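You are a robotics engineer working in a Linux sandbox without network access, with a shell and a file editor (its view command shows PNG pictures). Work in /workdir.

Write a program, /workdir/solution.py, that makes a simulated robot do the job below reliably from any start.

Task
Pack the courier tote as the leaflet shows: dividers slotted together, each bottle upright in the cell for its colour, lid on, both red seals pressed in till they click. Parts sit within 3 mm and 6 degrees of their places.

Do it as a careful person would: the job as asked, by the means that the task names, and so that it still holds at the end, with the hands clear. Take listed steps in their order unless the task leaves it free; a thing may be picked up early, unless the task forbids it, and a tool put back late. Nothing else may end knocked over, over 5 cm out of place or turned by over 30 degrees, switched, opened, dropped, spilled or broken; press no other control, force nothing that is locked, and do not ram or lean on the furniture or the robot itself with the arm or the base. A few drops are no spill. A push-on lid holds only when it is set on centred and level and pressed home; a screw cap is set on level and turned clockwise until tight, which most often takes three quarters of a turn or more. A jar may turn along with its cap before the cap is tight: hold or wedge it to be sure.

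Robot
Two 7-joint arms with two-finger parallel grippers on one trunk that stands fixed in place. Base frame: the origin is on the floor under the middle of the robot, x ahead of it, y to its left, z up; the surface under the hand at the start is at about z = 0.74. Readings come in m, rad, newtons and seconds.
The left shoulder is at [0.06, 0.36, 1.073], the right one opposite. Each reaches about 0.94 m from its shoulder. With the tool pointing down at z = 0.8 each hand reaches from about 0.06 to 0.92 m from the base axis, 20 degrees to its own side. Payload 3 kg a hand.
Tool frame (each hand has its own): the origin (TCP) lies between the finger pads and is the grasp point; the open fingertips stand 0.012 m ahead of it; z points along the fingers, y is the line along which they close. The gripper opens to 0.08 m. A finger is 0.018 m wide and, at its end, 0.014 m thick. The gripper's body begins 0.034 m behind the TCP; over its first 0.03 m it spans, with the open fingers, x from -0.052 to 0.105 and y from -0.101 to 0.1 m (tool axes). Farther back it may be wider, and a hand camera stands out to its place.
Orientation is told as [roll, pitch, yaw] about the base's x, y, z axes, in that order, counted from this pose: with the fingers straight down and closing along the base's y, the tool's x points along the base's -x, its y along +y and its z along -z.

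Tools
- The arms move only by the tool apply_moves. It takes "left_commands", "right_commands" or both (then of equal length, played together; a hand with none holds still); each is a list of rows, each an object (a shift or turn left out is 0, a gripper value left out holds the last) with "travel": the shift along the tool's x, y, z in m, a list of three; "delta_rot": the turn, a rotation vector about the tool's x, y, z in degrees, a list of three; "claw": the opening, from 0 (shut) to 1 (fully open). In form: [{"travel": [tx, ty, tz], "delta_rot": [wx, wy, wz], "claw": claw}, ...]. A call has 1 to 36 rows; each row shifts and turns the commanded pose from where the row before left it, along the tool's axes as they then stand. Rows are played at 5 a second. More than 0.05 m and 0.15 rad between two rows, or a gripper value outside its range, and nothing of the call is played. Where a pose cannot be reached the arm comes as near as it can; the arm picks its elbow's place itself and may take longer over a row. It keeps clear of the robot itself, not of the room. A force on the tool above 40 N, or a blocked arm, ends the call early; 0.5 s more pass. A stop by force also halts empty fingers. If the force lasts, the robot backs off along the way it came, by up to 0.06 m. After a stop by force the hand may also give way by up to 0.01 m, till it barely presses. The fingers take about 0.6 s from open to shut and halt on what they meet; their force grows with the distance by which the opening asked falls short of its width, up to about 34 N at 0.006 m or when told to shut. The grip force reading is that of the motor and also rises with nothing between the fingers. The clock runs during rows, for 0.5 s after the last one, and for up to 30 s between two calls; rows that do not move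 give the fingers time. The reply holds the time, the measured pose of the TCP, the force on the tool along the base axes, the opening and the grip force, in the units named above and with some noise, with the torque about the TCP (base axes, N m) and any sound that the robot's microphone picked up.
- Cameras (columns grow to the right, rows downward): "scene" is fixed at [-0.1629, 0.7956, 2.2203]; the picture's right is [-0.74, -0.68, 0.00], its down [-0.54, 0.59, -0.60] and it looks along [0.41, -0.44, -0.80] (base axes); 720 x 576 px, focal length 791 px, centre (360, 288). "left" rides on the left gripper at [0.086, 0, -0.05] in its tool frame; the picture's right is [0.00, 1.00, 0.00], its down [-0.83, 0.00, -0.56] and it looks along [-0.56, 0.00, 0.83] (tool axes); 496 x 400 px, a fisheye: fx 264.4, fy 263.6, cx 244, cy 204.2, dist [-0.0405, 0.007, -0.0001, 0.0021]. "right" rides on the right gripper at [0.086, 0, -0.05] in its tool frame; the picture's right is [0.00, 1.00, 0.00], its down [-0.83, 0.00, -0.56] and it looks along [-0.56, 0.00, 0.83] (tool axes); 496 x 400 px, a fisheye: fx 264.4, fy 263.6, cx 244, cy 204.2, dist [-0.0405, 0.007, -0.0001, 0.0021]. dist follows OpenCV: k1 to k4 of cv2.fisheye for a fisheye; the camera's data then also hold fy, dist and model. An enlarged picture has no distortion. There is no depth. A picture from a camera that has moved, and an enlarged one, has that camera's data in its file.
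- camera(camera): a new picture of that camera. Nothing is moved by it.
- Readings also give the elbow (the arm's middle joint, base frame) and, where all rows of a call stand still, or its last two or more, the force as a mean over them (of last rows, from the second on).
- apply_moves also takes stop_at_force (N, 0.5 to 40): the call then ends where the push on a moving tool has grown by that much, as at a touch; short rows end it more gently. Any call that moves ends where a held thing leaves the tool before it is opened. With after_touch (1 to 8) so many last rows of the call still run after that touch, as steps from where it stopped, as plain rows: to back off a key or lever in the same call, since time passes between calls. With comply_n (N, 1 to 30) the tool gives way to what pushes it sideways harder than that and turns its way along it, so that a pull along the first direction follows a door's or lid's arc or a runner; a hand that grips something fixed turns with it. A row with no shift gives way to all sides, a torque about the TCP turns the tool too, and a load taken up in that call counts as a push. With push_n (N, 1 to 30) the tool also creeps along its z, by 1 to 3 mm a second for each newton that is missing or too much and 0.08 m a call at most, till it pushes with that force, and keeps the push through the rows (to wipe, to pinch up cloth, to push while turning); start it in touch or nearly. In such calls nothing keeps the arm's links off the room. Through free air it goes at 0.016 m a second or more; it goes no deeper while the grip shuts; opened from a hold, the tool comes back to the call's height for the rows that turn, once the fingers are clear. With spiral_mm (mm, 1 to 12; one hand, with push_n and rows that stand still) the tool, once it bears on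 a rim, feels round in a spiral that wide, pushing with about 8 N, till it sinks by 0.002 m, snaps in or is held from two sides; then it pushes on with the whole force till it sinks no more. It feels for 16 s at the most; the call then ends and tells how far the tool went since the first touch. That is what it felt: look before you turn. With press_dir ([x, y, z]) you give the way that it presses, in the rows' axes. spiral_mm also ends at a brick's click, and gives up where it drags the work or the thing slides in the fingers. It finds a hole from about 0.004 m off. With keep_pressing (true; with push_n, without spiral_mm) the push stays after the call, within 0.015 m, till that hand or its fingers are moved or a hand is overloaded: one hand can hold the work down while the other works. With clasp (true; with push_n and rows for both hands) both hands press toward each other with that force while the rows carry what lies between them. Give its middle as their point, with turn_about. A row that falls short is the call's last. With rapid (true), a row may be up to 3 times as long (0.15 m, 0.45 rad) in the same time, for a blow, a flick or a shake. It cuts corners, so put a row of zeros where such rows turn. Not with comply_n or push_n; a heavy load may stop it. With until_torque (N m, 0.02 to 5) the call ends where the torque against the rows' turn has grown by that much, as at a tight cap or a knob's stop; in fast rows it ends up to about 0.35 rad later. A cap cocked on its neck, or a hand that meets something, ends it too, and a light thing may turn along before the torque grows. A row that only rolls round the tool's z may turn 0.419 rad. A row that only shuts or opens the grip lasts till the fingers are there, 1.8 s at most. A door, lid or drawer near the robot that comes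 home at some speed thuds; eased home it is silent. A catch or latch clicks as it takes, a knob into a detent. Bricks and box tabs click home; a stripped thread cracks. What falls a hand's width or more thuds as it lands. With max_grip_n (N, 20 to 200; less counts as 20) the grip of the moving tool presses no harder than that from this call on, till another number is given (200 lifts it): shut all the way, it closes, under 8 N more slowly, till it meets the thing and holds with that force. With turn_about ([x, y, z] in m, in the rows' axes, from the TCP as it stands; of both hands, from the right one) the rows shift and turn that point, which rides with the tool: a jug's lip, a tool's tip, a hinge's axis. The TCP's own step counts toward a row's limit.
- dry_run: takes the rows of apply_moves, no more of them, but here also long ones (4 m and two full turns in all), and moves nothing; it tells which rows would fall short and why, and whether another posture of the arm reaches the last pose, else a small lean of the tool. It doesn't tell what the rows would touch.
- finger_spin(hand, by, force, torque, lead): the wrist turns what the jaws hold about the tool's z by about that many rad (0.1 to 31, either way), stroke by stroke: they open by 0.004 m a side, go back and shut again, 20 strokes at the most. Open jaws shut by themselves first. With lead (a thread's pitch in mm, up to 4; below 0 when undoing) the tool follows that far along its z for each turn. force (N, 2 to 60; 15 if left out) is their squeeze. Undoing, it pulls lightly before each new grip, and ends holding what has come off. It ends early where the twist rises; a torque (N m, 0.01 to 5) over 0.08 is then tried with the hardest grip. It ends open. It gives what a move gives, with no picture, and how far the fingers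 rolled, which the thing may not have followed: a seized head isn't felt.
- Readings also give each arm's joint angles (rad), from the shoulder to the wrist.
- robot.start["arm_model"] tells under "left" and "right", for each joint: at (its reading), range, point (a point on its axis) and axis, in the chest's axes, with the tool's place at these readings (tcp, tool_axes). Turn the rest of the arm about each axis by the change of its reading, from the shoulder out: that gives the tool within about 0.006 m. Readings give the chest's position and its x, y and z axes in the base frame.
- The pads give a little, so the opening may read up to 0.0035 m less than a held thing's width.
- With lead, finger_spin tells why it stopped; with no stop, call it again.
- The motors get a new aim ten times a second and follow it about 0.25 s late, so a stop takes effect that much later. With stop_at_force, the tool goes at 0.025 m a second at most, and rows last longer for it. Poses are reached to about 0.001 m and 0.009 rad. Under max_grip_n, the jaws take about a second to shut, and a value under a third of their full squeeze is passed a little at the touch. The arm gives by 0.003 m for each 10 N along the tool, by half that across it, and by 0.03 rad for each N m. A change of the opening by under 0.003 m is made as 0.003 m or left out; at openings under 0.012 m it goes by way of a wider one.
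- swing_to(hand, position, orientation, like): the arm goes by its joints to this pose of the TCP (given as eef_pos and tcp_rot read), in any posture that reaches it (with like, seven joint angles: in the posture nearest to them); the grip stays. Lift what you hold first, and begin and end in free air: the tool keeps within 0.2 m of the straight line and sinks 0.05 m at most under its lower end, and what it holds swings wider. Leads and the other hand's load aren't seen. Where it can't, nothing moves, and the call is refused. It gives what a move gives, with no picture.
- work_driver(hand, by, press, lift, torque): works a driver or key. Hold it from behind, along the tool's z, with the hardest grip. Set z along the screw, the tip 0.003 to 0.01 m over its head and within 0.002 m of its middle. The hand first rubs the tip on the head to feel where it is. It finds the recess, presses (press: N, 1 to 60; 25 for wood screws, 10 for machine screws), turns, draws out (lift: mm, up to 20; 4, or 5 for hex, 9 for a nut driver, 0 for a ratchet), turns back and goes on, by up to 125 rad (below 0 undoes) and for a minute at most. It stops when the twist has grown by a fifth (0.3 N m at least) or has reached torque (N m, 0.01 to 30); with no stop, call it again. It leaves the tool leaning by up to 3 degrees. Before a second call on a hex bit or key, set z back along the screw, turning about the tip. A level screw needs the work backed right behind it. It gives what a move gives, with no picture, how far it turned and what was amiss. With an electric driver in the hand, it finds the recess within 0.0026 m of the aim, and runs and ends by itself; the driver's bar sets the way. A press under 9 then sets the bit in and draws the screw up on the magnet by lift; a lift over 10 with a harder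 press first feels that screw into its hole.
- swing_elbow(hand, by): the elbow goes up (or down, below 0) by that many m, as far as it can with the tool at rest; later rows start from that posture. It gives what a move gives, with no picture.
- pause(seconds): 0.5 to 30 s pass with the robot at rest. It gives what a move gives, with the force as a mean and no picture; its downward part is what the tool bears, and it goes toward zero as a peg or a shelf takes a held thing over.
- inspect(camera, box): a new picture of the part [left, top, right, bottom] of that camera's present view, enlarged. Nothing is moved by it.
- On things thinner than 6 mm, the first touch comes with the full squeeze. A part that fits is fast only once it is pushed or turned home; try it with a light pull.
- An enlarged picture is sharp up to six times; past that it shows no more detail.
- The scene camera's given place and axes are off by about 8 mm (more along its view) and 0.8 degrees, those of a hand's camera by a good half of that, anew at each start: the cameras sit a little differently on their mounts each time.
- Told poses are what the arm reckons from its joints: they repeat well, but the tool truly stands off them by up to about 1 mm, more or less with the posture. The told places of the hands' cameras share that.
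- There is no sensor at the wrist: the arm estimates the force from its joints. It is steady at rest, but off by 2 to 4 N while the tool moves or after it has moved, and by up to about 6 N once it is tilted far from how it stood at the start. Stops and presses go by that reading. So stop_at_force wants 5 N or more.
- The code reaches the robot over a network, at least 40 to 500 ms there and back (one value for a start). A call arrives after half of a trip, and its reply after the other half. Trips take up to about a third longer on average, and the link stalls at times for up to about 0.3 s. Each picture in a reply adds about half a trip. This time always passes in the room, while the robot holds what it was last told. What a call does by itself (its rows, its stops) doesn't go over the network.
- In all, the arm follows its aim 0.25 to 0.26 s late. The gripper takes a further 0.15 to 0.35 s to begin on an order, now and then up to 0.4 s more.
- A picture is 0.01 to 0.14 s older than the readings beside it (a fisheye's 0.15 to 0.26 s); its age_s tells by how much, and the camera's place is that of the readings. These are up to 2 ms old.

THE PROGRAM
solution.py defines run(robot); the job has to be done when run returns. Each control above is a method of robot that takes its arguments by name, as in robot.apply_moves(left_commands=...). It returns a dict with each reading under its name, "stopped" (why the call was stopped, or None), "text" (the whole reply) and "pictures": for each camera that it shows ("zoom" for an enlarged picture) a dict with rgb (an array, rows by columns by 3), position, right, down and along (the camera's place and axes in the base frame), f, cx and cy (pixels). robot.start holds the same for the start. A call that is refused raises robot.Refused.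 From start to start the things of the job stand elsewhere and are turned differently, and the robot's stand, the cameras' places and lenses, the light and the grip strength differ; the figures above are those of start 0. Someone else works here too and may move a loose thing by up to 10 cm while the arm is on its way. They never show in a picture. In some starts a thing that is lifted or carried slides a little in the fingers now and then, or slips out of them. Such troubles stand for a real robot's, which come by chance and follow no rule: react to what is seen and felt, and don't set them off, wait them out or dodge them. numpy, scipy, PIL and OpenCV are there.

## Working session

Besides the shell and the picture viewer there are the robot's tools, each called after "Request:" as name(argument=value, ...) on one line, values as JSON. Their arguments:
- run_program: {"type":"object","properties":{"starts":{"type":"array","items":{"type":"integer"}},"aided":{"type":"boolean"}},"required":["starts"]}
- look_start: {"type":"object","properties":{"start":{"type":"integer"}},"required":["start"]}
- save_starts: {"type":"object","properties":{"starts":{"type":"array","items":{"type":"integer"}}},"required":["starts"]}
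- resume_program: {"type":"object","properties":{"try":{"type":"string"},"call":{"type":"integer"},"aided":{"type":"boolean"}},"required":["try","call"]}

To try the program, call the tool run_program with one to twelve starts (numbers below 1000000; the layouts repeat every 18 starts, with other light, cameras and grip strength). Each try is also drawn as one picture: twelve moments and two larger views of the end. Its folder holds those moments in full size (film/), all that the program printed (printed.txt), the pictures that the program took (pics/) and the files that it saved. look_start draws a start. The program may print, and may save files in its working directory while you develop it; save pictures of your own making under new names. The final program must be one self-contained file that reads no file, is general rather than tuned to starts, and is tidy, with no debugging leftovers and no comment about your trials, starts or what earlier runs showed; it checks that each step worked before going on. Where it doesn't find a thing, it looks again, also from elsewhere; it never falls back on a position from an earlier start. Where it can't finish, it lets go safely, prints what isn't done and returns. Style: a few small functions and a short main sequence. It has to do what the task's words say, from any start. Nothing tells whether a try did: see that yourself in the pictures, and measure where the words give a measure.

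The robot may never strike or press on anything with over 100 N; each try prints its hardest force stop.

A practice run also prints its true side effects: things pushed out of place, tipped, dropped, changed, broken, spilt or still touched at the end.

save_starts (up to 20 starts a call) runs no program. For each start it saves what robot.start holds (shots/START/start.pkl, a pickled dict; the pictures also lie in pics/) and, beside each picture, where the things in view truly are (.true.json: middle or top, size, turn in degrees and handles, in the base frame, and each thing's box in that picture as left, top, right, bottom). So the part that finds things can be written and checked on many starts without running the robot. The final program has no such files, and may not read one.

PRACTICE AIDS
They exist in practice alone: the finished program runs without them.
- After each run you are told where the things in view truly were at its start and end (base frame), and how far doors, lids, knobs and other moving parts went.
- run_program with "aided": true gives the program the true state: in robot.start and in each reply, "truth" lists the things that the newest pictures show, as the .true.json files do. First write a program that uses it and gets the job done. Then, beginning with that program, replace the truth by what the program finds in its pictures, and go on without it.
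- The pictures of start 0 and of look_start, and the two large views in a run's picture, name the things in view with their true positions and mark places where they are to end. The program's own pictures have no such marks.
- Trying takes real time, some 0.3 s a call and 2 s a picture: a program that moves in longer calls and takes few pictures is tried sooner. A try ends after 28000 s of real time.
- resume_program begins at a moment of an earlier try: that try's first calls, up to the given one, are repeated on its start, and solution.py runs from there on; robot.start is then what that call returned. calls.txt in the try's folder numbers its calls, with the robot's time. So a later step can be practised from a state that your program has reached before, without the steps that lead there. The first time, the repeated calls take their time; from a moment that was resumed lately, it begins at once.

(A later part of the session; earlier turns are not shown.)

```bash
cd /workdir; ls runs | tail -12; for s in 0 4; do echo "=========== $s"; grep -v -e joints -e '^ *[0-9.]* measure' runs/034_start$s/trace.txt | cut -c1-260 | head -90; done
```

```text
033_start6
033_start7
033_start8
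033_start9
034_start0
034_start13
034_start2
034_start3
034_start4
034_start5
034_start7
034_start9
=========== 0
  96.3 stock [('rack', [0.633, 0.337, 0.753], 0.98), ('long divider', [0.7, 0.356, 0.775], 0.0), ('short divider', [0.612, 0.357, 0.775], 0.0), ('short divider', [0.568, 0.358, 0.775], 0.0), ('short divider', [0.656, 0.357, 0.775], 0.0), ('lid', [0.755, 0.119,
  96.3 ===== call 62 pack_divider (66, 0)
  96.3 plan left long divider score 4.32 [699.6, 356.1, 802.0] y-90.9 p0.0 r0.0 -> [503.9, 57.1, 809.0] y-55.5 p0.0 r0.0
 119.7 gripped #27 [700.2, 357.3, 803.1] y-90.7 p0.1 r0.1 w 2.7 expect [700.3, 357.1, 775.0] top 805.0 TRUE long divider [700.0, 357.0, 775.0] yaw -91.0 tilt 0 z [0.745, 0.805]
 123.7 ##### drop long divider row 4 10
 126.3   call 76 apply_moves stopped: None ['heard: thud']
 127.7 NOTE DROPPED
 170.6 stock [('rack', [0.633, 0.337, 0.753], 0.99), ('short divider', [0.611, 0.357, 0.775], 0.0), ('short divider', [0.567, 0.358, 0.775], 0.0), ('short divider', [0.655, 0.357, 0.775], 0.0), ('lid', [0.755, 0.119, 0.757], 1.0), ('pink bottle', [0.644, -0.22
 170.6 ===== call 111 pack_divider (66, 0)
 202.3 sight #48 [502.0, 58.0, 780.0] 0.06 score 0.149 [553.2, 136.8, 742.5] yaw -56.1 tilt 88.8 z [738.8, 746.2] TRUE long divider [550.0, 138.0, 741.0] yaw -56.0 tilt 90 z [0.74, 0.743]
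 238.7 sight #52 [553.0, 137.0, 742.0] 0.06 score 0.214 [549.6, 139.3, 742.0] yaw 124.0 tilt 90.8 z [738.9, 745.1] TRUE long divider [550.0, 138.0, 741.0] yaw -56.0 tilt 90 z [0.74, 0.743]
 270.2 pulled [-0.07878462 -0.01389185  0.        ] [-0.07753691 -0.01409055  0.0003    ] 0.0027 [-0.3, -0.4, 0.1]
 271.6 NOTE no hand can take the long divider as it lies
 316.5 stock [('rack', [0.633, 0.337, 0.753], 0.94), ('short divider', [0.612, 0.357, 0.775], 0.0), ('short divider', [0.568, 0.358, 0.775], 0.0), ('short divider', [0.656, 0.357, 0.775], 0.0), ('lid', [0.755, 0.119, 0.757], 1.0), ('pink bottle', [0.644, -0.22
 316.5 ===== call 175 pack_divider (66, 0)
 348.6 sight #73 [550.0, 139.0, 742.0] 0.06 score 0.166 [552.7, 137.0, 744.1] yaw -55.5 tilt 90.5 z [742.2, 746.1] TRUE long divider [550.0, 138.0, 741.0] yaw -56.0 tilt 90 z [0.74, 0.743]
 348.6 plan left long divider score 3.32 [472.9, 226.6, 753.2] y-145.5 p0.0 r0.0 -> [472.9, 226.6, 753.2] y-145.5 p0.0 r0.0
 372.9 shoved [-0.000639   -0.00085953  0.0003    ] [-0.4, 2.2, 0.4]
 401.0 sight #77 [581.0, 96.0, 742.0] 0.06 score 0.217 [577.1, 104.9, 741.9] yaw 126.3 tilt 89.8 z [738.9, 744.8] TRUE long divider [578.0, 103.0, 741.0] yaw -54.0 tilt 90 z [0.74, 0.743]
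 401.0 plan left long divider score 1.75 [593.1, 83.1, 755.8] y-53.7 p45.0 r0.0 -> [412.0, -405.7, 864.1] y-90.0 p-45.0 r-0.0
 427.6 gripped #78 [592.7, 82.8, 755.7] y-53.6 p45.0 r0.4 w 58.8 expect [576.7, 104.8, 741.5] top 743.1 TRUE long divider [578.0, 103.0, 742.0] yaw -54.0 tilt 90 z [0.74, 0.743]
 437.9 brought #79 [413.0, -406.2, 913.3] y-89.5 p-44.8 r-0.3 w 58.8 expect [413.0, -420.3, 886.1] top 983.2 TRUE long divider [413.0, -420.0, 887.0] yaw -33.0 tilt 90 z [0.79, 0.985]
 446.1   call 222 apply_moves stopped: stopped in row 7 (left hand): the force on the tool changed by as much as was asked; the commanded pose now li []
 446.1 lowered off [0.6, 0.1, -0.9] [-0.01, -0.18, 0.0] F [-2.8, -1.3, -1.2]
 449.6 NOTE no hand can take the long divider as it lies
 475.1 swung left [-0.246, -0.384, -0.356, 2.536, -0.162, 0.972, -0.489]
 509.0 stock [('rack', [0.633, 0.338, 0.753], 0.95), ('short divider', [0.611, 0.358, 0.775], 0.0), ('short divider', [0.567, 0.359, 0.775], 0.0), ('short divider', [0.655, 0.357, 0.775], 0.0), ('lid', [0.755, 0.119, 0.757], 1.0), ('pink bottle', [0.538, -0.19
 509.0 ===== call 258 pack_divider (66, 0)
 546.9 sight #100 [412.0, -420.0, 837.0] 0.06 score 0.139 [411.9, -478.3, 745.3] yaw 89.8 tilt 98.4 z [739.3, 751.4] TRUE long divider [412.0, -526.0, 741.0] yaw -90.0 tilt 90 z [0.74, 0.743]
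 582.6 sight #104 [412.0, -478.0, 745.0] 0.06 score 0.139 [411.9, -527.9, 743.3] yaw -90.5 tilt 92.2 z [738.9, 747.7] TRUE long divider [412.0, -526.0, 741.0] yaw -90.0 tilt 90 z [0.74, 0.743]
 618.9 sight #108 [412.0, -528.0, 743.0] 0.06 score 0.158 [411.9, -526.7, 742.3] yaw -90.4 tilt 89.8 z [740.3, 744.3] TRUE long divider [412.0, -526.0, 741.0] yaw -90.0 tilt 90 z [0.74, 0.743]
 618.9 plan right long divider score 4.15 [411.1, -645.7, 753.2] y-0.4 p0.0 r0.0 -> [411.1, -645.7, 753.2] y-0.4 p0.0 r0.0
 647.2 shoved [5.27347934e-05 6.95638547e-05 0.00000000e+00] [0.0, -1.5, -0.9]
 672.3 sight #112 [413.0, -397.0, 741.0] 0.06 score 0.210 [413.9, -405.4, 744.2] yaw -90.7 tilt 93.4 z [740.7, 747.8] TRUE long divider [413.0, -404.0, 741.0] yaw -90.0 tilt 90 z [0.74, 0.743]
 672.3 plan left long divider score 2.87 [414.2, -379.7, 754.9] y-90.7 p-15.0 r0.0 -> [537.8, 606.2, 755.4] y-45.0 p-15.0 r0.0
 704.5 gripped #113 [414.9, -379.6, 755.1] y-90.9 p-15.1 r0.5 w 58.8 expect [414.7, -405.4, 741.5] top 743.3 TRUE long divider [415.0, -405.0, 742.0] yaw -91.0 tilt 90 z [0.74, 0.743]
 717.6 brought #114 [534.7, 606.9, 805.6] y-45.0 p-15.1 r0.1 w 58.8 expect [553.0, 588.7, 792.0] top 793.6 TRUE long divider [552.0, 589.0, 792.0] yaw -45.0 tilt 90 z [0.79, 0.794]
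 725.9   call 331 apply_moves stopped: stopped in row 6 (left hand): the force on the tool changed by as much as was asked; the commanded pose now li []
 725.9 lowered off [0.3, 0.1, -0.8] [-0.09, -0.06, 0.52] F [-0.6, 0.0, 1.0]
 729.3 plan left long divider score 3.66 [574.9, 569.1, 756.0] y-45.0 p35.0 r0.0 -> [881.8, 406.2, 863.7] y-45.0 p-55.0 r-0.0
 745.7 gripped #115 [575.1, 569.0, 755.5] y-44.9 p35.1 r0.2 w 58.8 expect [556.1, 588.1, 741.5] top 743.1 TRUE long divider [555.0, 589.0, 742.0] yaw -45.0 tilt 90 z [0.74, 0.743]
 756.1 brought #116 [882.8, 406.1, 914.5] y-45.4 p-54.8 r0.4 w 58.8 expect [892.7, 396.3, 887.5] top 984.7 TRUE long divider [892.0, 397.0, 886.0] yaw -124.0 tilt 90 z [0.789, 0.983]
 764.0   call 351 apply_moves stopped: stopped in row 6 (left hand): the force on the tool changed by as much as was asked; the commanded pose now li []
 764.0 lowered off [0.6, 0.6, 1.6] [-0.09, -0.13, 0.06] F [-2.3, -2.2, -1.3]
 767.4 plan left long divider score 3.81 [876.4, 380.4, 926.0] y45.0 p-45.0 r-0.0 -> [597.0, 588.0, 792.0] y0.0 p45.0 r0.0
 783.1 NOTE the fingers missed the long divider
 795.4 swung left [-0.246, -0.386, -0.358, 2.536, -0.157, 0.976, -0.492]
 833.0 stock [('rack', [0.633, 0.337, 0.753], 0.96), ('short divider', [0.611, 0.357, 0.775], 0.0), ('short divider', [0.567, 0.358, 0.775], 0.0), ('short divider', [0.655, 0.357, 0.775], 0.0), ('lid', [0.755, 0.119, 0.757], 1.04), ('pink bottle', [0.538, -0.1
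 833.0 ===== call 397 pack_divider (66, 0)
=========== 4
  89.5 stock [('rack', [0.675, 0.225, 0.753], 0.99), ('long divider', [0.741, 0.245, 0.775], 0.0), ('short divider', [0.653, 0.246, 0.775], 0.0), ('short divider', [0.609, 0.246, 0.775], 0.0), ('short divider', [0.697, 0.246, 0.775], 0.0), ('lid', [0.826, -0.0
  89.5 ===== call 59 pack_divider (66, 0)
  89.5 plan left long divider score 4.32 [740.9, 245.5, 802.0] y-90.1 p0.0 r0.0 -> [535.4, -2.3, 809.0] y-111.4 p0.0 r0.0
 111.3 gripped #24 [741.8, 244.8, 801.9] y-90.1 p-0.3 r0.1 w 2.5 expect [741.9, 245.3, 775.0] top 805.0 TRUE long divider [742.0, 245.0, 775.0] yaw -90.0 tilt 0 z [0.745, 0.805]
 119.0 brought #26 [535.6, -3.6, 932.4] y-111.4 p-0.3 r-0.3 w 2.5 expect [535.7, -3.1, 905.5] top 935.5 TRUE long divider [536.0, -3.0, 906.0] yaw -111.0 tilt 0 z [0.876, 0.936]
 130.3 lowered off [-0.2, -0.7, 0.6] [-0.09, -0.11, 0.0] F [0.1, -0.8, -0.3]
 146.2   call 87 apply_moves stopped: stopped in row 20 (left hand): the force on the tool changed by as much as was asked; the commanded pose now l []
 146.2 pressed off [0.6, -0.6, 0.1] [-0.38, -0.11, -0.11] F [1.3, -1.5, 0.4]
 146.2 ##### packed 66
 146.2 ===== call 87 pack_divider (22, -50)
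 146.2 plan left short divider score 4.30 [697.5, 245.4, 802.0] y-90.1 p0.0 r0.0 -> [517.3, -48.9, 818.0] y-21.4 p0.0 r0.0
 161.1 gripped #28 [698.1, 245.4, 802.2] y-89.9 p0.2 r0.1 w 2.9 expect [698.2, 245.2, 775.0] top 805.0 TRUE short divider [698.0, 245.0, 775.0] yaw -90.0 tilt 0 z [0.745, 0.805]
 168.9 brought #30 [518.0, -49.0, 944.0] y-21.4 p0.4 r-0.2 w 2.9 expect [518.1, -49.1, 916.8] top 946.9 TRUE short divider [518.0, -49.0, 917.0] yaw -21.0 tilt 0 z [0.887, 0.947]
 180.3 lowered off [0.1, -0.4, -0.1] [0.02, -0.23, 0.23] F [0.6, -0.1, 0.0]
 194.7   call 115 apply_moves stopped: stopped in row 19 (left hand): the force on the tool changed by as much as was asked; the commanded pose now l []
 194.7 pressed off [-0.1, -0.5, 0.2] [-0.03, -0.29, 0.29] F [-0.5, -0.4, 1.3]
 194.7 ##### packed 22
 194.7 ===== call 115 pack_divider (-22, 0)
 194.7 plan left short divider score 4.38 [654.3, 245.2, 802.0] y-89.9 p0.0 r0.0 -> [535.7, -2.3, 818.0] y-21.4 p0.0 r0.0
 209.8 gripped #32 [653.5, 245.5, 802.9] y-89.9 p-0.1 r0.2 w 2.9 expect [653.6, 245.4, 775.0] top 805.0 TRUE short divider [654.0, 245.0, 775.0] yaw -90.0 tilt 0 z [0.745, 0.805]
 213.4 ##### drop short divider row 1 11
 215.3   call 129 apply_moves stopped: None ['heard: thud']
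 216.7 NOTE DROPPED
 282.2 stock [('rack', [0.676, 0.226, 0.753], 0.92), ('short divider', [0.61, 0.246, 0.775], 0.0), ('lid', [0.826, -0.029, 0.757], 1.02), ('pink bottle', [0.603, -0.188, 0.804], 0.97), ('pink bottle', [0.674, -0.398, 0.804], 0.94), ('purple bottle', [0.594, -0
 282.2 ===== call 181 pack_divider (-22, 0)
 323.6 sight #58 [588.0, 108.0, 780.0] 0.06 score 0.230 [658.4, 114.0, 756.7] yaw -106.3 tilt 92.6 z [742.6, 770.7] TRUE short divider [658.0, 113.0, 757.0] yaw -106.0 tilt 94 z [0.74, 0.773]
 358.6 sight #62 [658.0, 114.0, 757.0] 0.06 score 0.240 [658.3, 113.7, 756.5] yaw -106.0 tilt 93.1 z [741.7, 771.2] TRUE short divider [658.0, 113.0, 757.0] yaw -106.0 tilt 94 z [0.74, 0.773]
 385.3 pulled [-0.06928203  0.04        0.        ] [-0.06880247  0.03994633 -0.0006    ] 0.0029 [1.9, -1.7, 2.0]
 386.6 NOTE no hand can take the short divider as it lies
 434.5 swung right [-0.255, -0.386, -0.347, 2.538, -0.159, 0.97, -0.487]
 461.3 stock [('rack', [0.676, 0.226, 0.753], 0.91), ('short divider', [0.61, 0.246, 0.775], 0.0), ('lid', [0.827, -0.029, 0.757], 1.02), ('pink bottle', [0.603, -0.189, 0.804], 1.0), ('pink bottle', [0.674, -0.399, 0.804], 0.96), ('purple bottle', [0.546, -0.
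 461.3 ===== call 264 pack_divider (-22, 0)
 501.2 sight #89 [658.0, 114.0, 756.0] 0.06 score 0.254 [658.0, 113.1, 757.1] yaw -105.7 tilt 94.4 z [740.9, 773.3] TRUE short divider [658.0, 113.0, 757.0] yaw -106.0 tilt 94 z [0.74, 0.773]
 501.2 plan left short divider score 3.96 [676.4, 178.5, 779.2] y-105.7 p0.0 r0.0 -> [676.4, 178.5, 779.2] y-105.7 p0.0 r0.0
 525.5 shoved [ 0.00052017 -0.00048718  0.0001    ] [0.6, -0.2, -1.8]
 550.4 sight #93 [639.0, 46.0, 757.0] 0.06 score 0.265 [654.0, 98.0, 742.9] yaw 75.7 tilt 90.3 z [740.9, 744.8] TRUE short divider [654.0, 98.0, 741.0] yaw -104.0 tilt 90 z [0.74, 0.743]
 584.7 sight #97 [654.0, 98.0, 743.0] 0.06 score 0.270 [654.2, 98.2, 742.6] yaw -104.0 tilt 89.5 z [740.7, 744.5] TRUE short divider [654.0, 98.0, 741.0] yaw -104.0 tilt 90 z [0.74, 0.743]
 584.7 plan left short divider score 2.84 [660.2, 122.5, 753.0] y-104.0 p0.0 r0.0 -> [442.3, -210.3, 753.5] y-45.0 p0.0 r0.0
 607.0 gripped #98 [660.3, 122.3, 752.9] y-103.9 p-0.2 r0.0 w 59.0 expect [654.4, 98.3, 741.5] top 743.0 TRUE short divider [654.0, 98.0, 742.0] yaw -104.0 tilt 90 z [0.74, 0.743]
 616.0 brought #99 [442.6, -209.2, 802.5] y-45.0 p0.0 r0.2 w 59.0 expect [460.1, -226.6, 791.0] top 792.8 TRUE short divider [460.0, -227.0, 791.0] yaw -45.0 tilt 90 z [0.789, 0.793]
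 623.4   call 323 apply_moves stopped: stopped in row 5 (left hand): the force on the tool changed by as much as was asked; the commanded pose now li []
 623.4 lowered off [-0.1, -0.7, -0.7] [-0.09, -0.06, 0.11] F [0.4, -0.5, -0.5]
 626.6 plan left short divider score 4.12 [442.3, -210.3, 753.0] y-45.0 p0.0 r0.0 -> [669.7, 77.7, 753.5] y-135.0 p0.0 r0.0
 643.2 gripped #100 [441.9, -210.1, 753.4] y-45.0 p-0.1 r0.3 w 59.0 expect [459.9, -228.1, 741.5] top 743.2 TRUE short divider [461.0, -229.0, 742.0] yaw -45.0 tilt 90 z [0.74, 0.743]
 652.6 brought #101 [669.8, 77.9, 803.1] y-135.1 p-0.2 r0.0 w 59.0 expect [651.8, 59.9, 791.2] top 792.8 TRUE short divider [651.0, 59.0, 791.0] yaw -135.0 tilt 90 z [0.789, 0.793]
 660.1   call 343 apply_moves stopped: stopped in row 6 (left hand): the force on the tool changed by as much as was asked; the commanded pose now li []
 660.1 lowered off [-0.0, -0.2, -0.6] [-0.22, -0.06, 0.11] F [1.0, -1.2, -1.1]
 663.4 plan left short divider score 4.12 [669.7, 77.7, 753.0] y-135.0 p0.0 r0.0 -> [442.3, -210.3, 753.5] y-45.0 p0.0 r0.0
 678.5 gripped #102 [669.7, 78.0, 752.8] y-135.1 p-0.1 r0.1 w 59.0 expect [651.8, 60.2, 741.5] top 743.1 TRUE short divider [651.0, 59.0, 742.0] yaw -135.0 tilt 90 z [0.74, 0.743]
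 688.2 brought #103 [442.3, -210.8, 802.9] y-44.8 p-0.1 r-0.1 w 59.0 expect [460.2, -228.6, 791.6] top 793.2 TRUE short divider [461.0, -230.0, 791.0] yaw -45.0 tilt 90 z [0.79, 0.793]
 695.7   call 363 apply_moves stopped: stopped in row 6 (left hand): the force on the tool changed by as much as was asked; the commanded pose now li []
 695.7 lowered off [0.5, -0.1, -0.3] [-0.09, 0.0, 0.17] F [1.4, 0.0, -0.6]
 698.8 plan left short divider score 4.12 [442.3, -210.3, 753.0] y-45.0 p0.0 r0.0 -> [669.7, 77.7, 753.5] y-135.0 p0.0 r0.0
 715.0 gripped #104 [442.1, -210.0, 753.0] y-45.1 p-0.3 r0.1 w 59.0 expect [460.0, -228.0, 741.5] top 743.1 TRUE short divider [461.0, -229.0, 742.0] yaw -45.0 tilt 90 z [0.74, 0.743]
 724.4 brought #105 [671.0, 77.2, 804.1] y-135.4 p0.0 r0.0 w 59.0 expect [653.0, 59.4, 792.5] top 794.2 TRUE short divider [652.0, 58.0, 793.0] yaw -136.0 tilt 90 z [0.791, 0.795]
 732.2   call 383 apply_moves stopped: stopped in row 7 (left hand): the force on the tool changed by as much as was asked; the commanded pose now li []
 732.2 lowered off [0.0, -0.2, -0.7] [-0.39, -0.11, 0.29] F [1.2, -1.1, -0.1]
 735.4 plan left short divider score 4.12 [669.7, 77.7, 753.0] y-135.0 p0.0 r0.0 -> [442.3, -210.3, 753.5] y-45.0 p0.0 r0.0
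 750.5 gripped #106 [669.8, 77.3, 753.2] y-135.3 p0.3 r-0.2 w 59.0 expect [652.1, 59.9, 741.5] top 743.1 TRUE short divider [651.0, 58.0, 742.0] yaw -136.0 tilt 90 z [0.74, 0.743]
 759.7 brought #107 [443.1, -209.8, 803.8] y-44.8 p0.1 r-0.1 w 59.0 expect [460.7, -227.3, 792.2] top 793.9 TRUE short divider [462.0, -229.0, 792.0] yaw -45.0 tilt 90 z [0.791, 0.794]
 767.6   call 403 apply_moves stopped: stopped in row 6 (left hand): the force on the tool changed by as much as was asked; the commanded pose now li []
 767.6 lowered off [-0.1, -0.2, -0.9] [-0.21, 0.23, 0.0] F [0.0, -0.7, -2.1]
 770.8 plan left short divider score 4.12 [442.3, -210.3, 753.0] y-45.0 p0.0 r0.0 -> [669.7, 77.7, 753.5] y-135.0 p0.0 r0.0
 786.6 gripped #108 [442.9, -210.7, 753.0] y-45.3 p0.2 r0.1 w 59.0 expect [460.1, -228.0, 741.5] top 743.1 TRUE short divider [462.0, -230.0, 742.0] yaw -46.0 tilt 90 z [0.74, 0.743]
 796.0 brought #109 [668.9, 77.8, 803.9] y-134.9 p0.2 r-0.1 w 59.0 expect [651.7, 60.5, 792.4] top 794.0 TRUE short divider [650.0, 59.0, 793.0] yaw -135.0 tilt 90 z [0.791, 0.794]
 803.7   call 423 apply_moves stopped: stopped in row 6 (left hand): the force on the tool changed by as much as was asked; the commanded pose now li []
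 803.7 lowered off [0.4, -0.7, -0.6] [0.13, -0.06, 0.11] F [0.3, -1.1, -1.0]
 806.7 plan left short divider score 4.12 [669.7, 77.7, 753.0] y-135.0 p0.0 r0.0 -> [442.3, -210.3, 753.5] y-45.0 p0.0 r0.0
 821.6 gripped #110 [669.9, 77.6, 753.3] y-134.9 p0.1 r0.0 w 59.0 expect [652.2, 59.9, 741.6] top 743.1 TRUE short divider [650.0, 58.0, 742.0] yaw -135.0 tilt 90 z [0.74, 0.743]
 831.0 brought #111 [442.5, -210.6, 804.2] y-44.8 p0.2 r-0.1 w 59.0 expect [460.2, -228.2, 792.5] top 794.1 TRUE short divider [462.0, -231.0, 792.0] yaw -45.0 tilt 90 z [0.791, 0.794]
 838.6   call 443 apply_moves stopped: stopped in row 6 (left hand): the force on the tool changed by as much as was asked; the commanded pose now li []
 838.6 lowered off [-0.3, -0.2, -0.5] [0.19, -0.11, -0.17] F [0.1, 0.8, 0.5]
 841.8 plan left short divider score 4.12 [442.3, -210.3, 753.0] y-45.0 p0.0 r0.0 -> [669.7, 77.7, 753.5] y-135.0 p0.0 r0.0
 858.5 gripped #112 [442.1, -210.1, 752.5] y-45.2 p-0.3 r-0.2 w 59.0 expect [459.9, -228.1, 741.5] top 743.1 TRUE short divider [462.0, -230.0, 742.0] yaw -45.0 tilt 90 z [0.74, 0.743]
 867.9 brought #113 [670.0, 78.4, 804.1] y-135.0 p-0.1 r0.0 w 59.0 expect [652.1, 60.5, 793.0] top 794.7 TRUE short divider [650.0, 58.0, 793.0] yaw -135.0 tilt 90 z [0.791, 0.795]
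 875.5   call 463 apply_moves stopped: stopped in row 5 (left hand): the force on the tool changed by as much as was asked; the commanded pose now li []
 875.5 lowered off [-0.0, -0.4, -0.4] [0.01, 0.11, -0.11] F [0.5, -0.5, -0.2]
 878.7 plan left short divider score 4.12 [669.7, 77.7, 753.0] y-135.0 p0.0 r0.0 -> [442.3, -210.3, 753.5] y-45.0 p0.0 r0.0
 894.2 gripped #114 [669.5, 78.3, 753.3] y-134.6 p0.0 r0.4 w 59.0 expect [651.8, 60.2, 741.5] top 743.2 TRUE short divider [649.0, 57.0, 742.0] yaw -135.0 tilt 90 z [0.74, 0.744]
 903.5 brought #115 [440.7, -209.2, 804.6] y-45.1 p0.0 r-0.3 w 59.0 expect [458.5, -227.2, 792.8] top 794.5 TRUE short divider [461.0, -230.0, 793.0] yaw -45.0 tilt 91 z [0.791, 0.795]
 911.5   call 483 apply_moves stopped: stopped in row 7 (left hand): the force on the tool changed by as much as was asked; the commanded pose now li []
 911.5 lowered off [0.3, -0.6, -1.0] [0.02, -0.0, 0.4] F [0.3, -0.8, -0.4]
 914.8 NOTE no hand can take the short divider as it lies
 976.8 stock [('rack', [0.676, 0.225, 0.753], 1.0), ('short divider', [0.61, 0.246, 0.775], 0.0), ('lid', [0.826, -0.029, 0.757], 1.02), ('pink bottle', [0.603, -0.189, 0.804], 0.99), ('pink bottle', [0.674, -0.398, 0.804], 0.95), ('purple bottle', [0.594, -0.
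 976.8 ===== call 533 pack_divider (-22, 0)
1021.5 sight #139 [652.0, 60.0, 742.0] 0.06 score 0.095 [645.5, 77.0, 768.5] yaw 2.1 tilt 89.6 z [738.8, 798.3] TRUE short divider [608.0, 245.0, 775.0] yaw -90.0 tilt 4 z [0.745, 0.805]
1055.3 sight #143 [646.0, 77.0, 769.0] 0.06 score 0.091 [615.4, 43.9, 780.9] yaw -3.4 tilt 92.1 z [755.2, 806.6] TRUE short divider [450.0, -10.0, 774.0] yaw -21.0 tilt 0 z [0.744, 0.804]
1087.8 sight #147 [615.0, 44.0, 781.0] 0.06 score 0.104 [617.8, 87.5, 781.6] yaw -4.2 tilt 110.4 z [759.2, 804.1] TRUE short divider [608.0, 245.0, 775.0] yaw -90.0 tilt 4 z [0.745, 0.805]
1120.3 sight #151 [652.0, 60.0, 742.0] 0.13 score 0.090 [656.2, -14.5, 791.0] yaw 172.0 tilt 91.5 z [743.9, 838.0] TRUE short divider [450.0, -10.0, 774.0] yaw -21.0 tilt 0 z [0.744, 0.804]
1157.5 sight #155 [467.0, 37.0, 804.0] 0.06 score 0.123 [395.6, 66.8, 826.8] yaw 114.8 tilt 69.8 z [773.9, 879.7] TRUE short divider [450.0, -10.0, 774.0] yaw -21.0 tilt 0 z [0.744, 0.804]
```

```bash
cd /workdir; for s in 5 7; do echo "=========== $s"; grep -v -e joints -e '^ *[0-9.]* measure' -e stock -e 'stopped in row' -e brought -e lowered -e swung runs/034_start$s/trace.txt | cut -c1-215 | head -48; done
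```

```text
=========== 5
  94.7 ===== call 61 pack_divider (66, 0)
  94.7 plan left long divider score 4.26 [806.3, 412.0, 802.0] y-90.6 p0.0 r0.0 -> [575.3, 177.2, 809.0] y-11.7 p0.0 r0.0
 117.9 gripped #26 [805.7, 413.4, 801.6] y-90.1 p0.3 r0.0 w 2.4 expect [805.7, 413.0, 775.0] top 805.0 TRUE long divider [805.0, 413.0, 775.0] yaw -90.0 tilt 0 z [0.745, 0.805]
 152.5 pressed off [0.2, -0.5, 0.2] [0.09, 0.0, -0.17] F [-1.0, 1.3, 0.7]
 152.5 ##### packed 66
 152.5 ===== call 89 pack_divider (22, -50)
 152.5 plan left short divider score 4.32 [761.6, 413.2, 802.0] y-90.3 p0.0 r0.0 -> [624.5, 167.2, 818.0] y-101.7 p0.0 r0.0
 168.1 gripped #30 [761.3, 412.5, 802.4] y-90.4 p0.2 r-0.4 w 2.6 expect [761.1, 413.0, 775.1] top 805.1 TRUE short divider [761.0, 414.0, 775.0] yaw -90.0 tilt 0 z [0.745, 0.805]
 171.9 ##### drop short divider row 2 9
 174.2   call 103 apply_moves stopped: None ['heard: thud']
 175.6 NOTE DROPPED
 249.5 ===== call 157 pack_divider (22, -50)
 291.4 sight #58 [644.0, 202.0, 780.0] 0.06 score 0.116 [637.9, 261.7, 803.9] yaw -38.6 tilt 68.7 z [750.4, 857.3] TRUE short divider [661.0, 298.0, 759.0] yaw -88.0 tilt 91 z [0.74, 0.778]
 325.3 sight #62 [638.0, 262.0, 804.0] 0.06 score 0.284 [662.0, 297.6, 759.4] yaw -88.2 tilt 89.5 z [741.5, 777.3] TRUE short divider [661.0, 298.0, 759.0] yaw -88.0 tilt 91 z [0.74, 0.778]
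 360.6 sight #66 [662.0, 298.0, 759.0] 0.06 score 0.269 [662.0, 297.2, 760.4] yaw -88.0 tilt 92.0 z [741.2, 779.7] TRUE short divider [661.0, 298.0, 759.0] yaw -88.0 tilt 91 z [0.74, 0.778]
 360.6 plan left short divider score 3.96 [714.6, 298.3, 773.2] y-88.8 p0.0 r0.0 -> [714.6, 298.3, 773.2] y-88.8 p0.0 r0.0
 384.8 shoved [-6.74443091e-05  1.23517849e-04  6.00000000e-04] [-0.4, -0.3, 0.4]
 411.3 sight #70 [592.0, 296.0, 760.0] 0.06 score 0.265 [621.3, 292.7, 743.7] yaw -86.6 tilt 90.9 z [740.8, 746.6] TRUE short divider [621.0, 292.0, 741.0] yaw -87.0 tilt 90 z [0.74, 0.743]
 445.8 sight #74 [621.0, 293.0, 744.0] 0.06 score 0.268 [621.5, 292.3, 743.2] yaw 93.4 tilt 89.7 z [740.5, 746.0] TRUE short divider [621.0, 292.0, 741.0] yaw -87.0 tilt 90 z [0.74, 0.743]
 474.6 pulled [-0.05142301 -0.06128356  0.        ] [-0.05263462 -0.06041835  0.0005    ] 0.0029 [-0.6, 0.3, 0.6]
 475.9 NOTE no hand can take the short divider as it lies
 556.5 ===== call 282 pack_divider (22, -50)
 599.7 sight #103 [622.0, 292.0, 741.0] 0.06 score 0.251 [621.3, 292.1, 743.3] yaw 93.4 tilt 90.0 z [740.9, 745.8] TRUE short divider [621.0, 292.0, 741.0] yaw -87.0 tilt 90 z [0.74, 0.743]
 599.7 plan left short divider score 3.77 [622.8, 268.0, 754.9] y-86.6 p-15.0 r0.0 -> [532.2, -132.0, 755.4] y-0.0 p-15.0 r0.0
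 622.4 gripped #104 [623.2, 267.7, 755.6] y-86.6 p-14.9 r-0.3 w 58.5 expect [621.7, 292.2, 741.5] top 743.1 TRUE short divider [622.0, 292.0, 742.0] yaw -87.0 tilt 90 z [0.74, 0.743]
 639.5 NOTE the part slipped out of the fingers
 710.8 ===== call 365 pack_divider (22, -50)
 751.9 sight #133 [533.0, -131.0, 780.0] 0.06 score 0.295 [508.6, -135.7, 743.7] yaw -0.5 tilt 89.3 z [741.8, 745.6] TRUE short divider [508.0, -135.0, 741.0] yaw 0.0 tilt 90 z [0.74, 0.743]
 783.3 sight #137 [509.0, -136.0, 744.0] 0.06 score 0.263 [508.3, -135.9, 742.9] yaw -0.3 tilt 90.6 z [740.9, 744.9] TRUE short divider [508.0, -135.0, 741.0] yaw 0.0 tilt 90 z [0.74, 0.743]
 783.3 plan left short divider score 3.12 [532.6, -136.0, 754.9] y-0.3 p-15.0 r0.0 -> [477.1, -341.1, 755.4] y-45.0 p-15.0 r0.0
 807.5 gripped #138 [532.7, -136.3, 754.1] y-0.5 p-14.5 r0.3 w 58.7 expect [508.3, -136.1, 741.6] top 743.2 TRUE short divider [508.0, -136.0, 742.0] yaw 0.0 tilt 90 z [0.74, 0.743]
 827.2 plan right short divider score 2.36 [478.9, -342.9, 756.0] y-45.0 p35.0 r0.0 -> [497.8, -121.8, 813.7] y-45.0 p-55.0 r-0.0
 847.8 gripped #140 [478.8, -343.3, 756.0] y-45.3 p35.1 r0.0 w 58.5 expect [459.9, -324.1, 741.5] top 743.0 TRUE short divider [460.0, -324.0, 742.0] yaw -45.0 tilt 90 z [0.74, 0.743]
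 869.5 plan right short divider score 4.21 [523.6, -116.4, 826.0] y45.0 p30.0 r0.0 -> [482.0, -372.0, 826.0] y0.0 p30.0 r0.0
 885.8 NOTE the fingers missed the short divider
 958.6 ===== call 491 pack_divider (22, -50)
=========== 7
  60.2 NOTE the views of the tote do not agree
 154.4 ===== call 102 pack_divider (66, 0)
 154.4 plan left long divider score 4.33 [675.7, 275.8, 802.0] y-88.7 p0.0 r0.0 -> [628.7, 1.6, 809.0] y-86.1 p0.0 r0.0
 174.4 gripped #41 [675.7, 276.0, 802.6] y-89.2 p0.0 r0.0 w 2.7 expect [675.7, 275.7, 775.0] top 805.0 TRUE long divider [676.0, 276.0, 775.0] yaw -89.0 tilt 0 z [0.745, 0.805]
 208.3 pressed off [0.4, -0.5, 0.3] [-0.28, -0.11, 0.06] F [0.7, 1.7, 0.3]
 208.3 ##### packed 66
 208.3 ===== call 130 pack_divider (22, -50)
 208.3 plan left short divider score 4.21 [632.0, 274.7, 802.0] y-88.7 p0.0 r0.0 -> [632.3, -48.2, 818.0] y3.9 p0.0 r0.0
 222.8 gripped #45 [632.6, 275.3, 802.2] y-89.0 p-0.4 r0.1 w 2.7 expect [632.7, 274.6, 775.0] top 805.0 TRUE short divider [633.0, 275.0, 775.0] yaw -89.0 tilt 0 z [0.745, 0.805]
 257.0 pressed off [-1.0, -1.8, 0.4] [-0.08, -0.11, 0.29] F [2.1, 1.6, 1.1]
 257.0 ##### packed 22
 257.0 ===== call 158 pack_divider (-22, 0)
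 257.0 plan left short divider score 4.28 [588.7, 273.8, 802.0] y-88.9 p0.0 r0.0 -> [629.9, 1.9, 818.0] y3.8 p0.0 r0.0
 271.6 gripped #49 [589.1, 274.0, 802.5] y-89.1 p0.2 r-0.1 w 2.7 expect [589.1, 273.8, 775.0] top 805.0 TRUE short divider [589.0, 274.0, 775.0] yaw -89.0 tilt 0 z [0.745, 0.805]
 306.2 pressed off [0.7, 0.0, 0.0] [0.14, -0.17, -0.23] F [0.7, 1.0, 1.8]
 306.2 ##### packed -22
 306.2 ===== call 186 pack_divider (-66, 50)
 306.2 plan left short divider score 4.26 [545.3, 273.0, 802.0] y-89.0 p0.0 r0.0 -> [626.8, 51.2, 818.0] y4.1 p0.0 r0.0
 320.8 gripped #53 [545.6, 273.5, 801.7] y-89.5 p-0.4 r-0.1 w 2.7 expect [545.5, 273.2, 775.0] top 805.1 TRUE short divider [545.0, 273.0, 775.0] yaw -89.0 tilt 0 z [0.745, 0.805]
 324.3 ##### drop short divider row 7 14
 328.8 NOTE DROPPED
 393.0 ===== call 257 pack_divider (-66, 50)
 434.9 sight #84 [619.0, 70.0, 780.0] 0.06 score 0.092 [597.5, 130.4, 763.4] yaw 1.4 tilt 56.0 z [745.4, 781.4] TRUE short divider [527.0, 141.0, 770.0] yaw 160.0 tilt 180 z [0.74, 0.8]
 469.5 sight #88 [598.0, 130.0, 763.0] 0.06 score 0.097 [555.7, 136.3, 789.6] yaw -76.7 tilt 87.4 z [741.3, 837.9] TRUE short divider [527.0, 141.0, 770.0] yaw 160.0 tilt 180 z [0.74, 0.8]
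 502.4 sight #92 [556.0, 136.0, 790.0] 0.06 score 0.231 [527.3, 141.3, 770.2] yaw 159.4 tilt 179.7 z [740.0, 800.4] TRUE short divider [527.0, 141.0, 770.0] yaw 160.0 tilt 180 z [0.74, 0.8]
 533.9 sight #96 [619.0, 70.0, 780.0] 0.13 score 0.156 [527.2, 140.4, 771.8] yaw -21.5 tilt 178.1 z [740.3, 803.4] TRUE short divider [527.0, 141.0, 770.0] yaw 160.0 tilt 180 z [0.74, 0.8]
 572.5 sight #100 [527.0, 140.0, 772.0] 0.06 score 0.213 [527.8, 141.3, 770.6] yaw -20.8 tilt 179.5 z [740.3, 801.0] TRUE short divider [527.0, 141.0, 770.0] yaw 160.0 tilt 180 z [0.74, 0.8]
 572.5 plan right short divider score 3.88 [491.5, 155.1, 792.9] y159.4 p44.6 r0.3 -> [427.6, 284.4, 826.0] y135.0 p-45.0 r-0.0
 607.6 gripped #101 [491.4, 155.2, 793.2] y159.5 p44.5 r0.3 w 2.4 expect [527.8, 141.3, 770.6] top 801.0 TRUE short divider [527.0, 141.0, 770.0] yaw 159.0 tilt 180 z [0.74, 0.8]
 626.5 plan right short divider score 4.21 [427.6, 284.4, 826.0] y135.0 p0.0 r0.0 -> [774.0, -324.0, 826.0] y0.0 p0.0 r0.0
 639.9 gripped #103 [428.0, 285.1, 826.4] y135.4 p-0.1 r0.2 w 2.7 expect [412.4, 300.4, 787.0] top 834.0 TRUE short divider [412.0, 300.0, 787.0] yaw 44.0 tilt 90 z [0.74, 0.834]
 659.7 plan right short divider score 4.21 [774.0, -324.0, 826.0] y0.0 p0.0 r0.0 -> [412.0, 278.0, 826.0] y90.0 p0.0 r0.0
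 671.8 gripped #105 [773.8, -323.9, 826.5] y0.2 p0.5 r0.1 w 2.7 expect [796.0, -323.8, 787.0] top 834.0 TRUE short divider [796.0, -324.0, 787.0] yaw -106.0 tilt 90 z [0.74, 0.834]
 691.2 plan right short divider score 4.21 [412.0, 278.0, 826.0] y90.0 p0.0 r0.0 -> [774.0, -324.0, 826.0] y0.0 p0.0 r0.0
 703.2 gripped #107 [412.1, 278.7, 826.2] y90.0 p0.0 r0.0 w 2.7 expect [412.1, 300.0, 787.0] top 834.0 TRUE short divider [412.0, 299.0, 787.0] yaw -2.0 tilt 90 z [0.74, 0.834]
 722.9 plan right short divider score 4.21 [774.0, -324.0, 826.0] y0.0 p0.0 r0.0 -> [412.0, 278.0, 826.0] y90.0 p0.0 r0.0
 735.4 NOTE the fingers missed the short divider
 797.7 ===== call 461 pack_divider (-66, 50)
 834.3 sight #138 [796.0, -324.0, 787.0] 0.06 score 0.287 [796.7, -375.9, 742.6] yaw -90.7 tilt 89.9 z [739.0, 746.2] TRUE short divider [796.0, -378.0, 741.0] yaw -90.0 tilt 90 z [0.74, 0.743]
 865.5 sight #142 [797.0, -376.0, 743.0] 0.06 score 0.256 [796.9, -376.8, 742.6] yaw 89.5 tilt 89.5 z [740.8, 744.4] TRUE short divider [796.0, -378.0, 741.0] yaw -90.0 tilt 90 z [0.74, 0.743]
 865.5 plan right short divider score 3.38 [797.1, -350.1, 756.0] y89.5 p35.0 r0.0 -> [796.0, -242.5, 813.7] y90.0 p-55.0 r-0.0
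 887.8 gripped #143 [797.5, -350.2, 756.3] y89.2 p35.0 r-0.3 w 58.8 expect [797.3, -376.8, 741.5] top 743.1 TRUE short divider [797.0, -379.0, 742.0] yaw -90.0 tilt 90 z [0.74, 0.743]
 906.6 plan right short divider score 4.21 [774.0, -228.0, 826.0] y0.0 p0.0 r0.0 -> [412.0, 278.0, 826.0] y90.0 p0.0 r0.0
 921.8 NOTE the fingers missed the short divider
 983.6 ===== call 570 pack_divider (-66, 50)
1029.5 sight #176 [796.0, -228.0, 787.0] 0.06 score 0.308 [796.4, -174.8, 741.6] yaw -89.2 tilt 90.3 z [739.0, 744.2] TRUE short divider [795.0, -176.0, 741.0] yaw -89.0 tilt 90 z [0.74, 0.743]
1062.3 sight #180 [796.0, -175.0, 742.0] 0.06 score 0.255 [796.0, -175.0, 742.1] yaw 90.9 tilt 90.4 z [739.8, 744.3] TRUE short divider [795.0, -176.0, 741.0] yaw -89.0 tilt 90 z [0.74, 0.743]
1062.3 plan right short divider score 4.14 [744.0, -175.8, 753.2] y0.9 p0.0 r0.0 -> [744.0, -175.8, 753.2] y0.9 p0.0 r0.0
```

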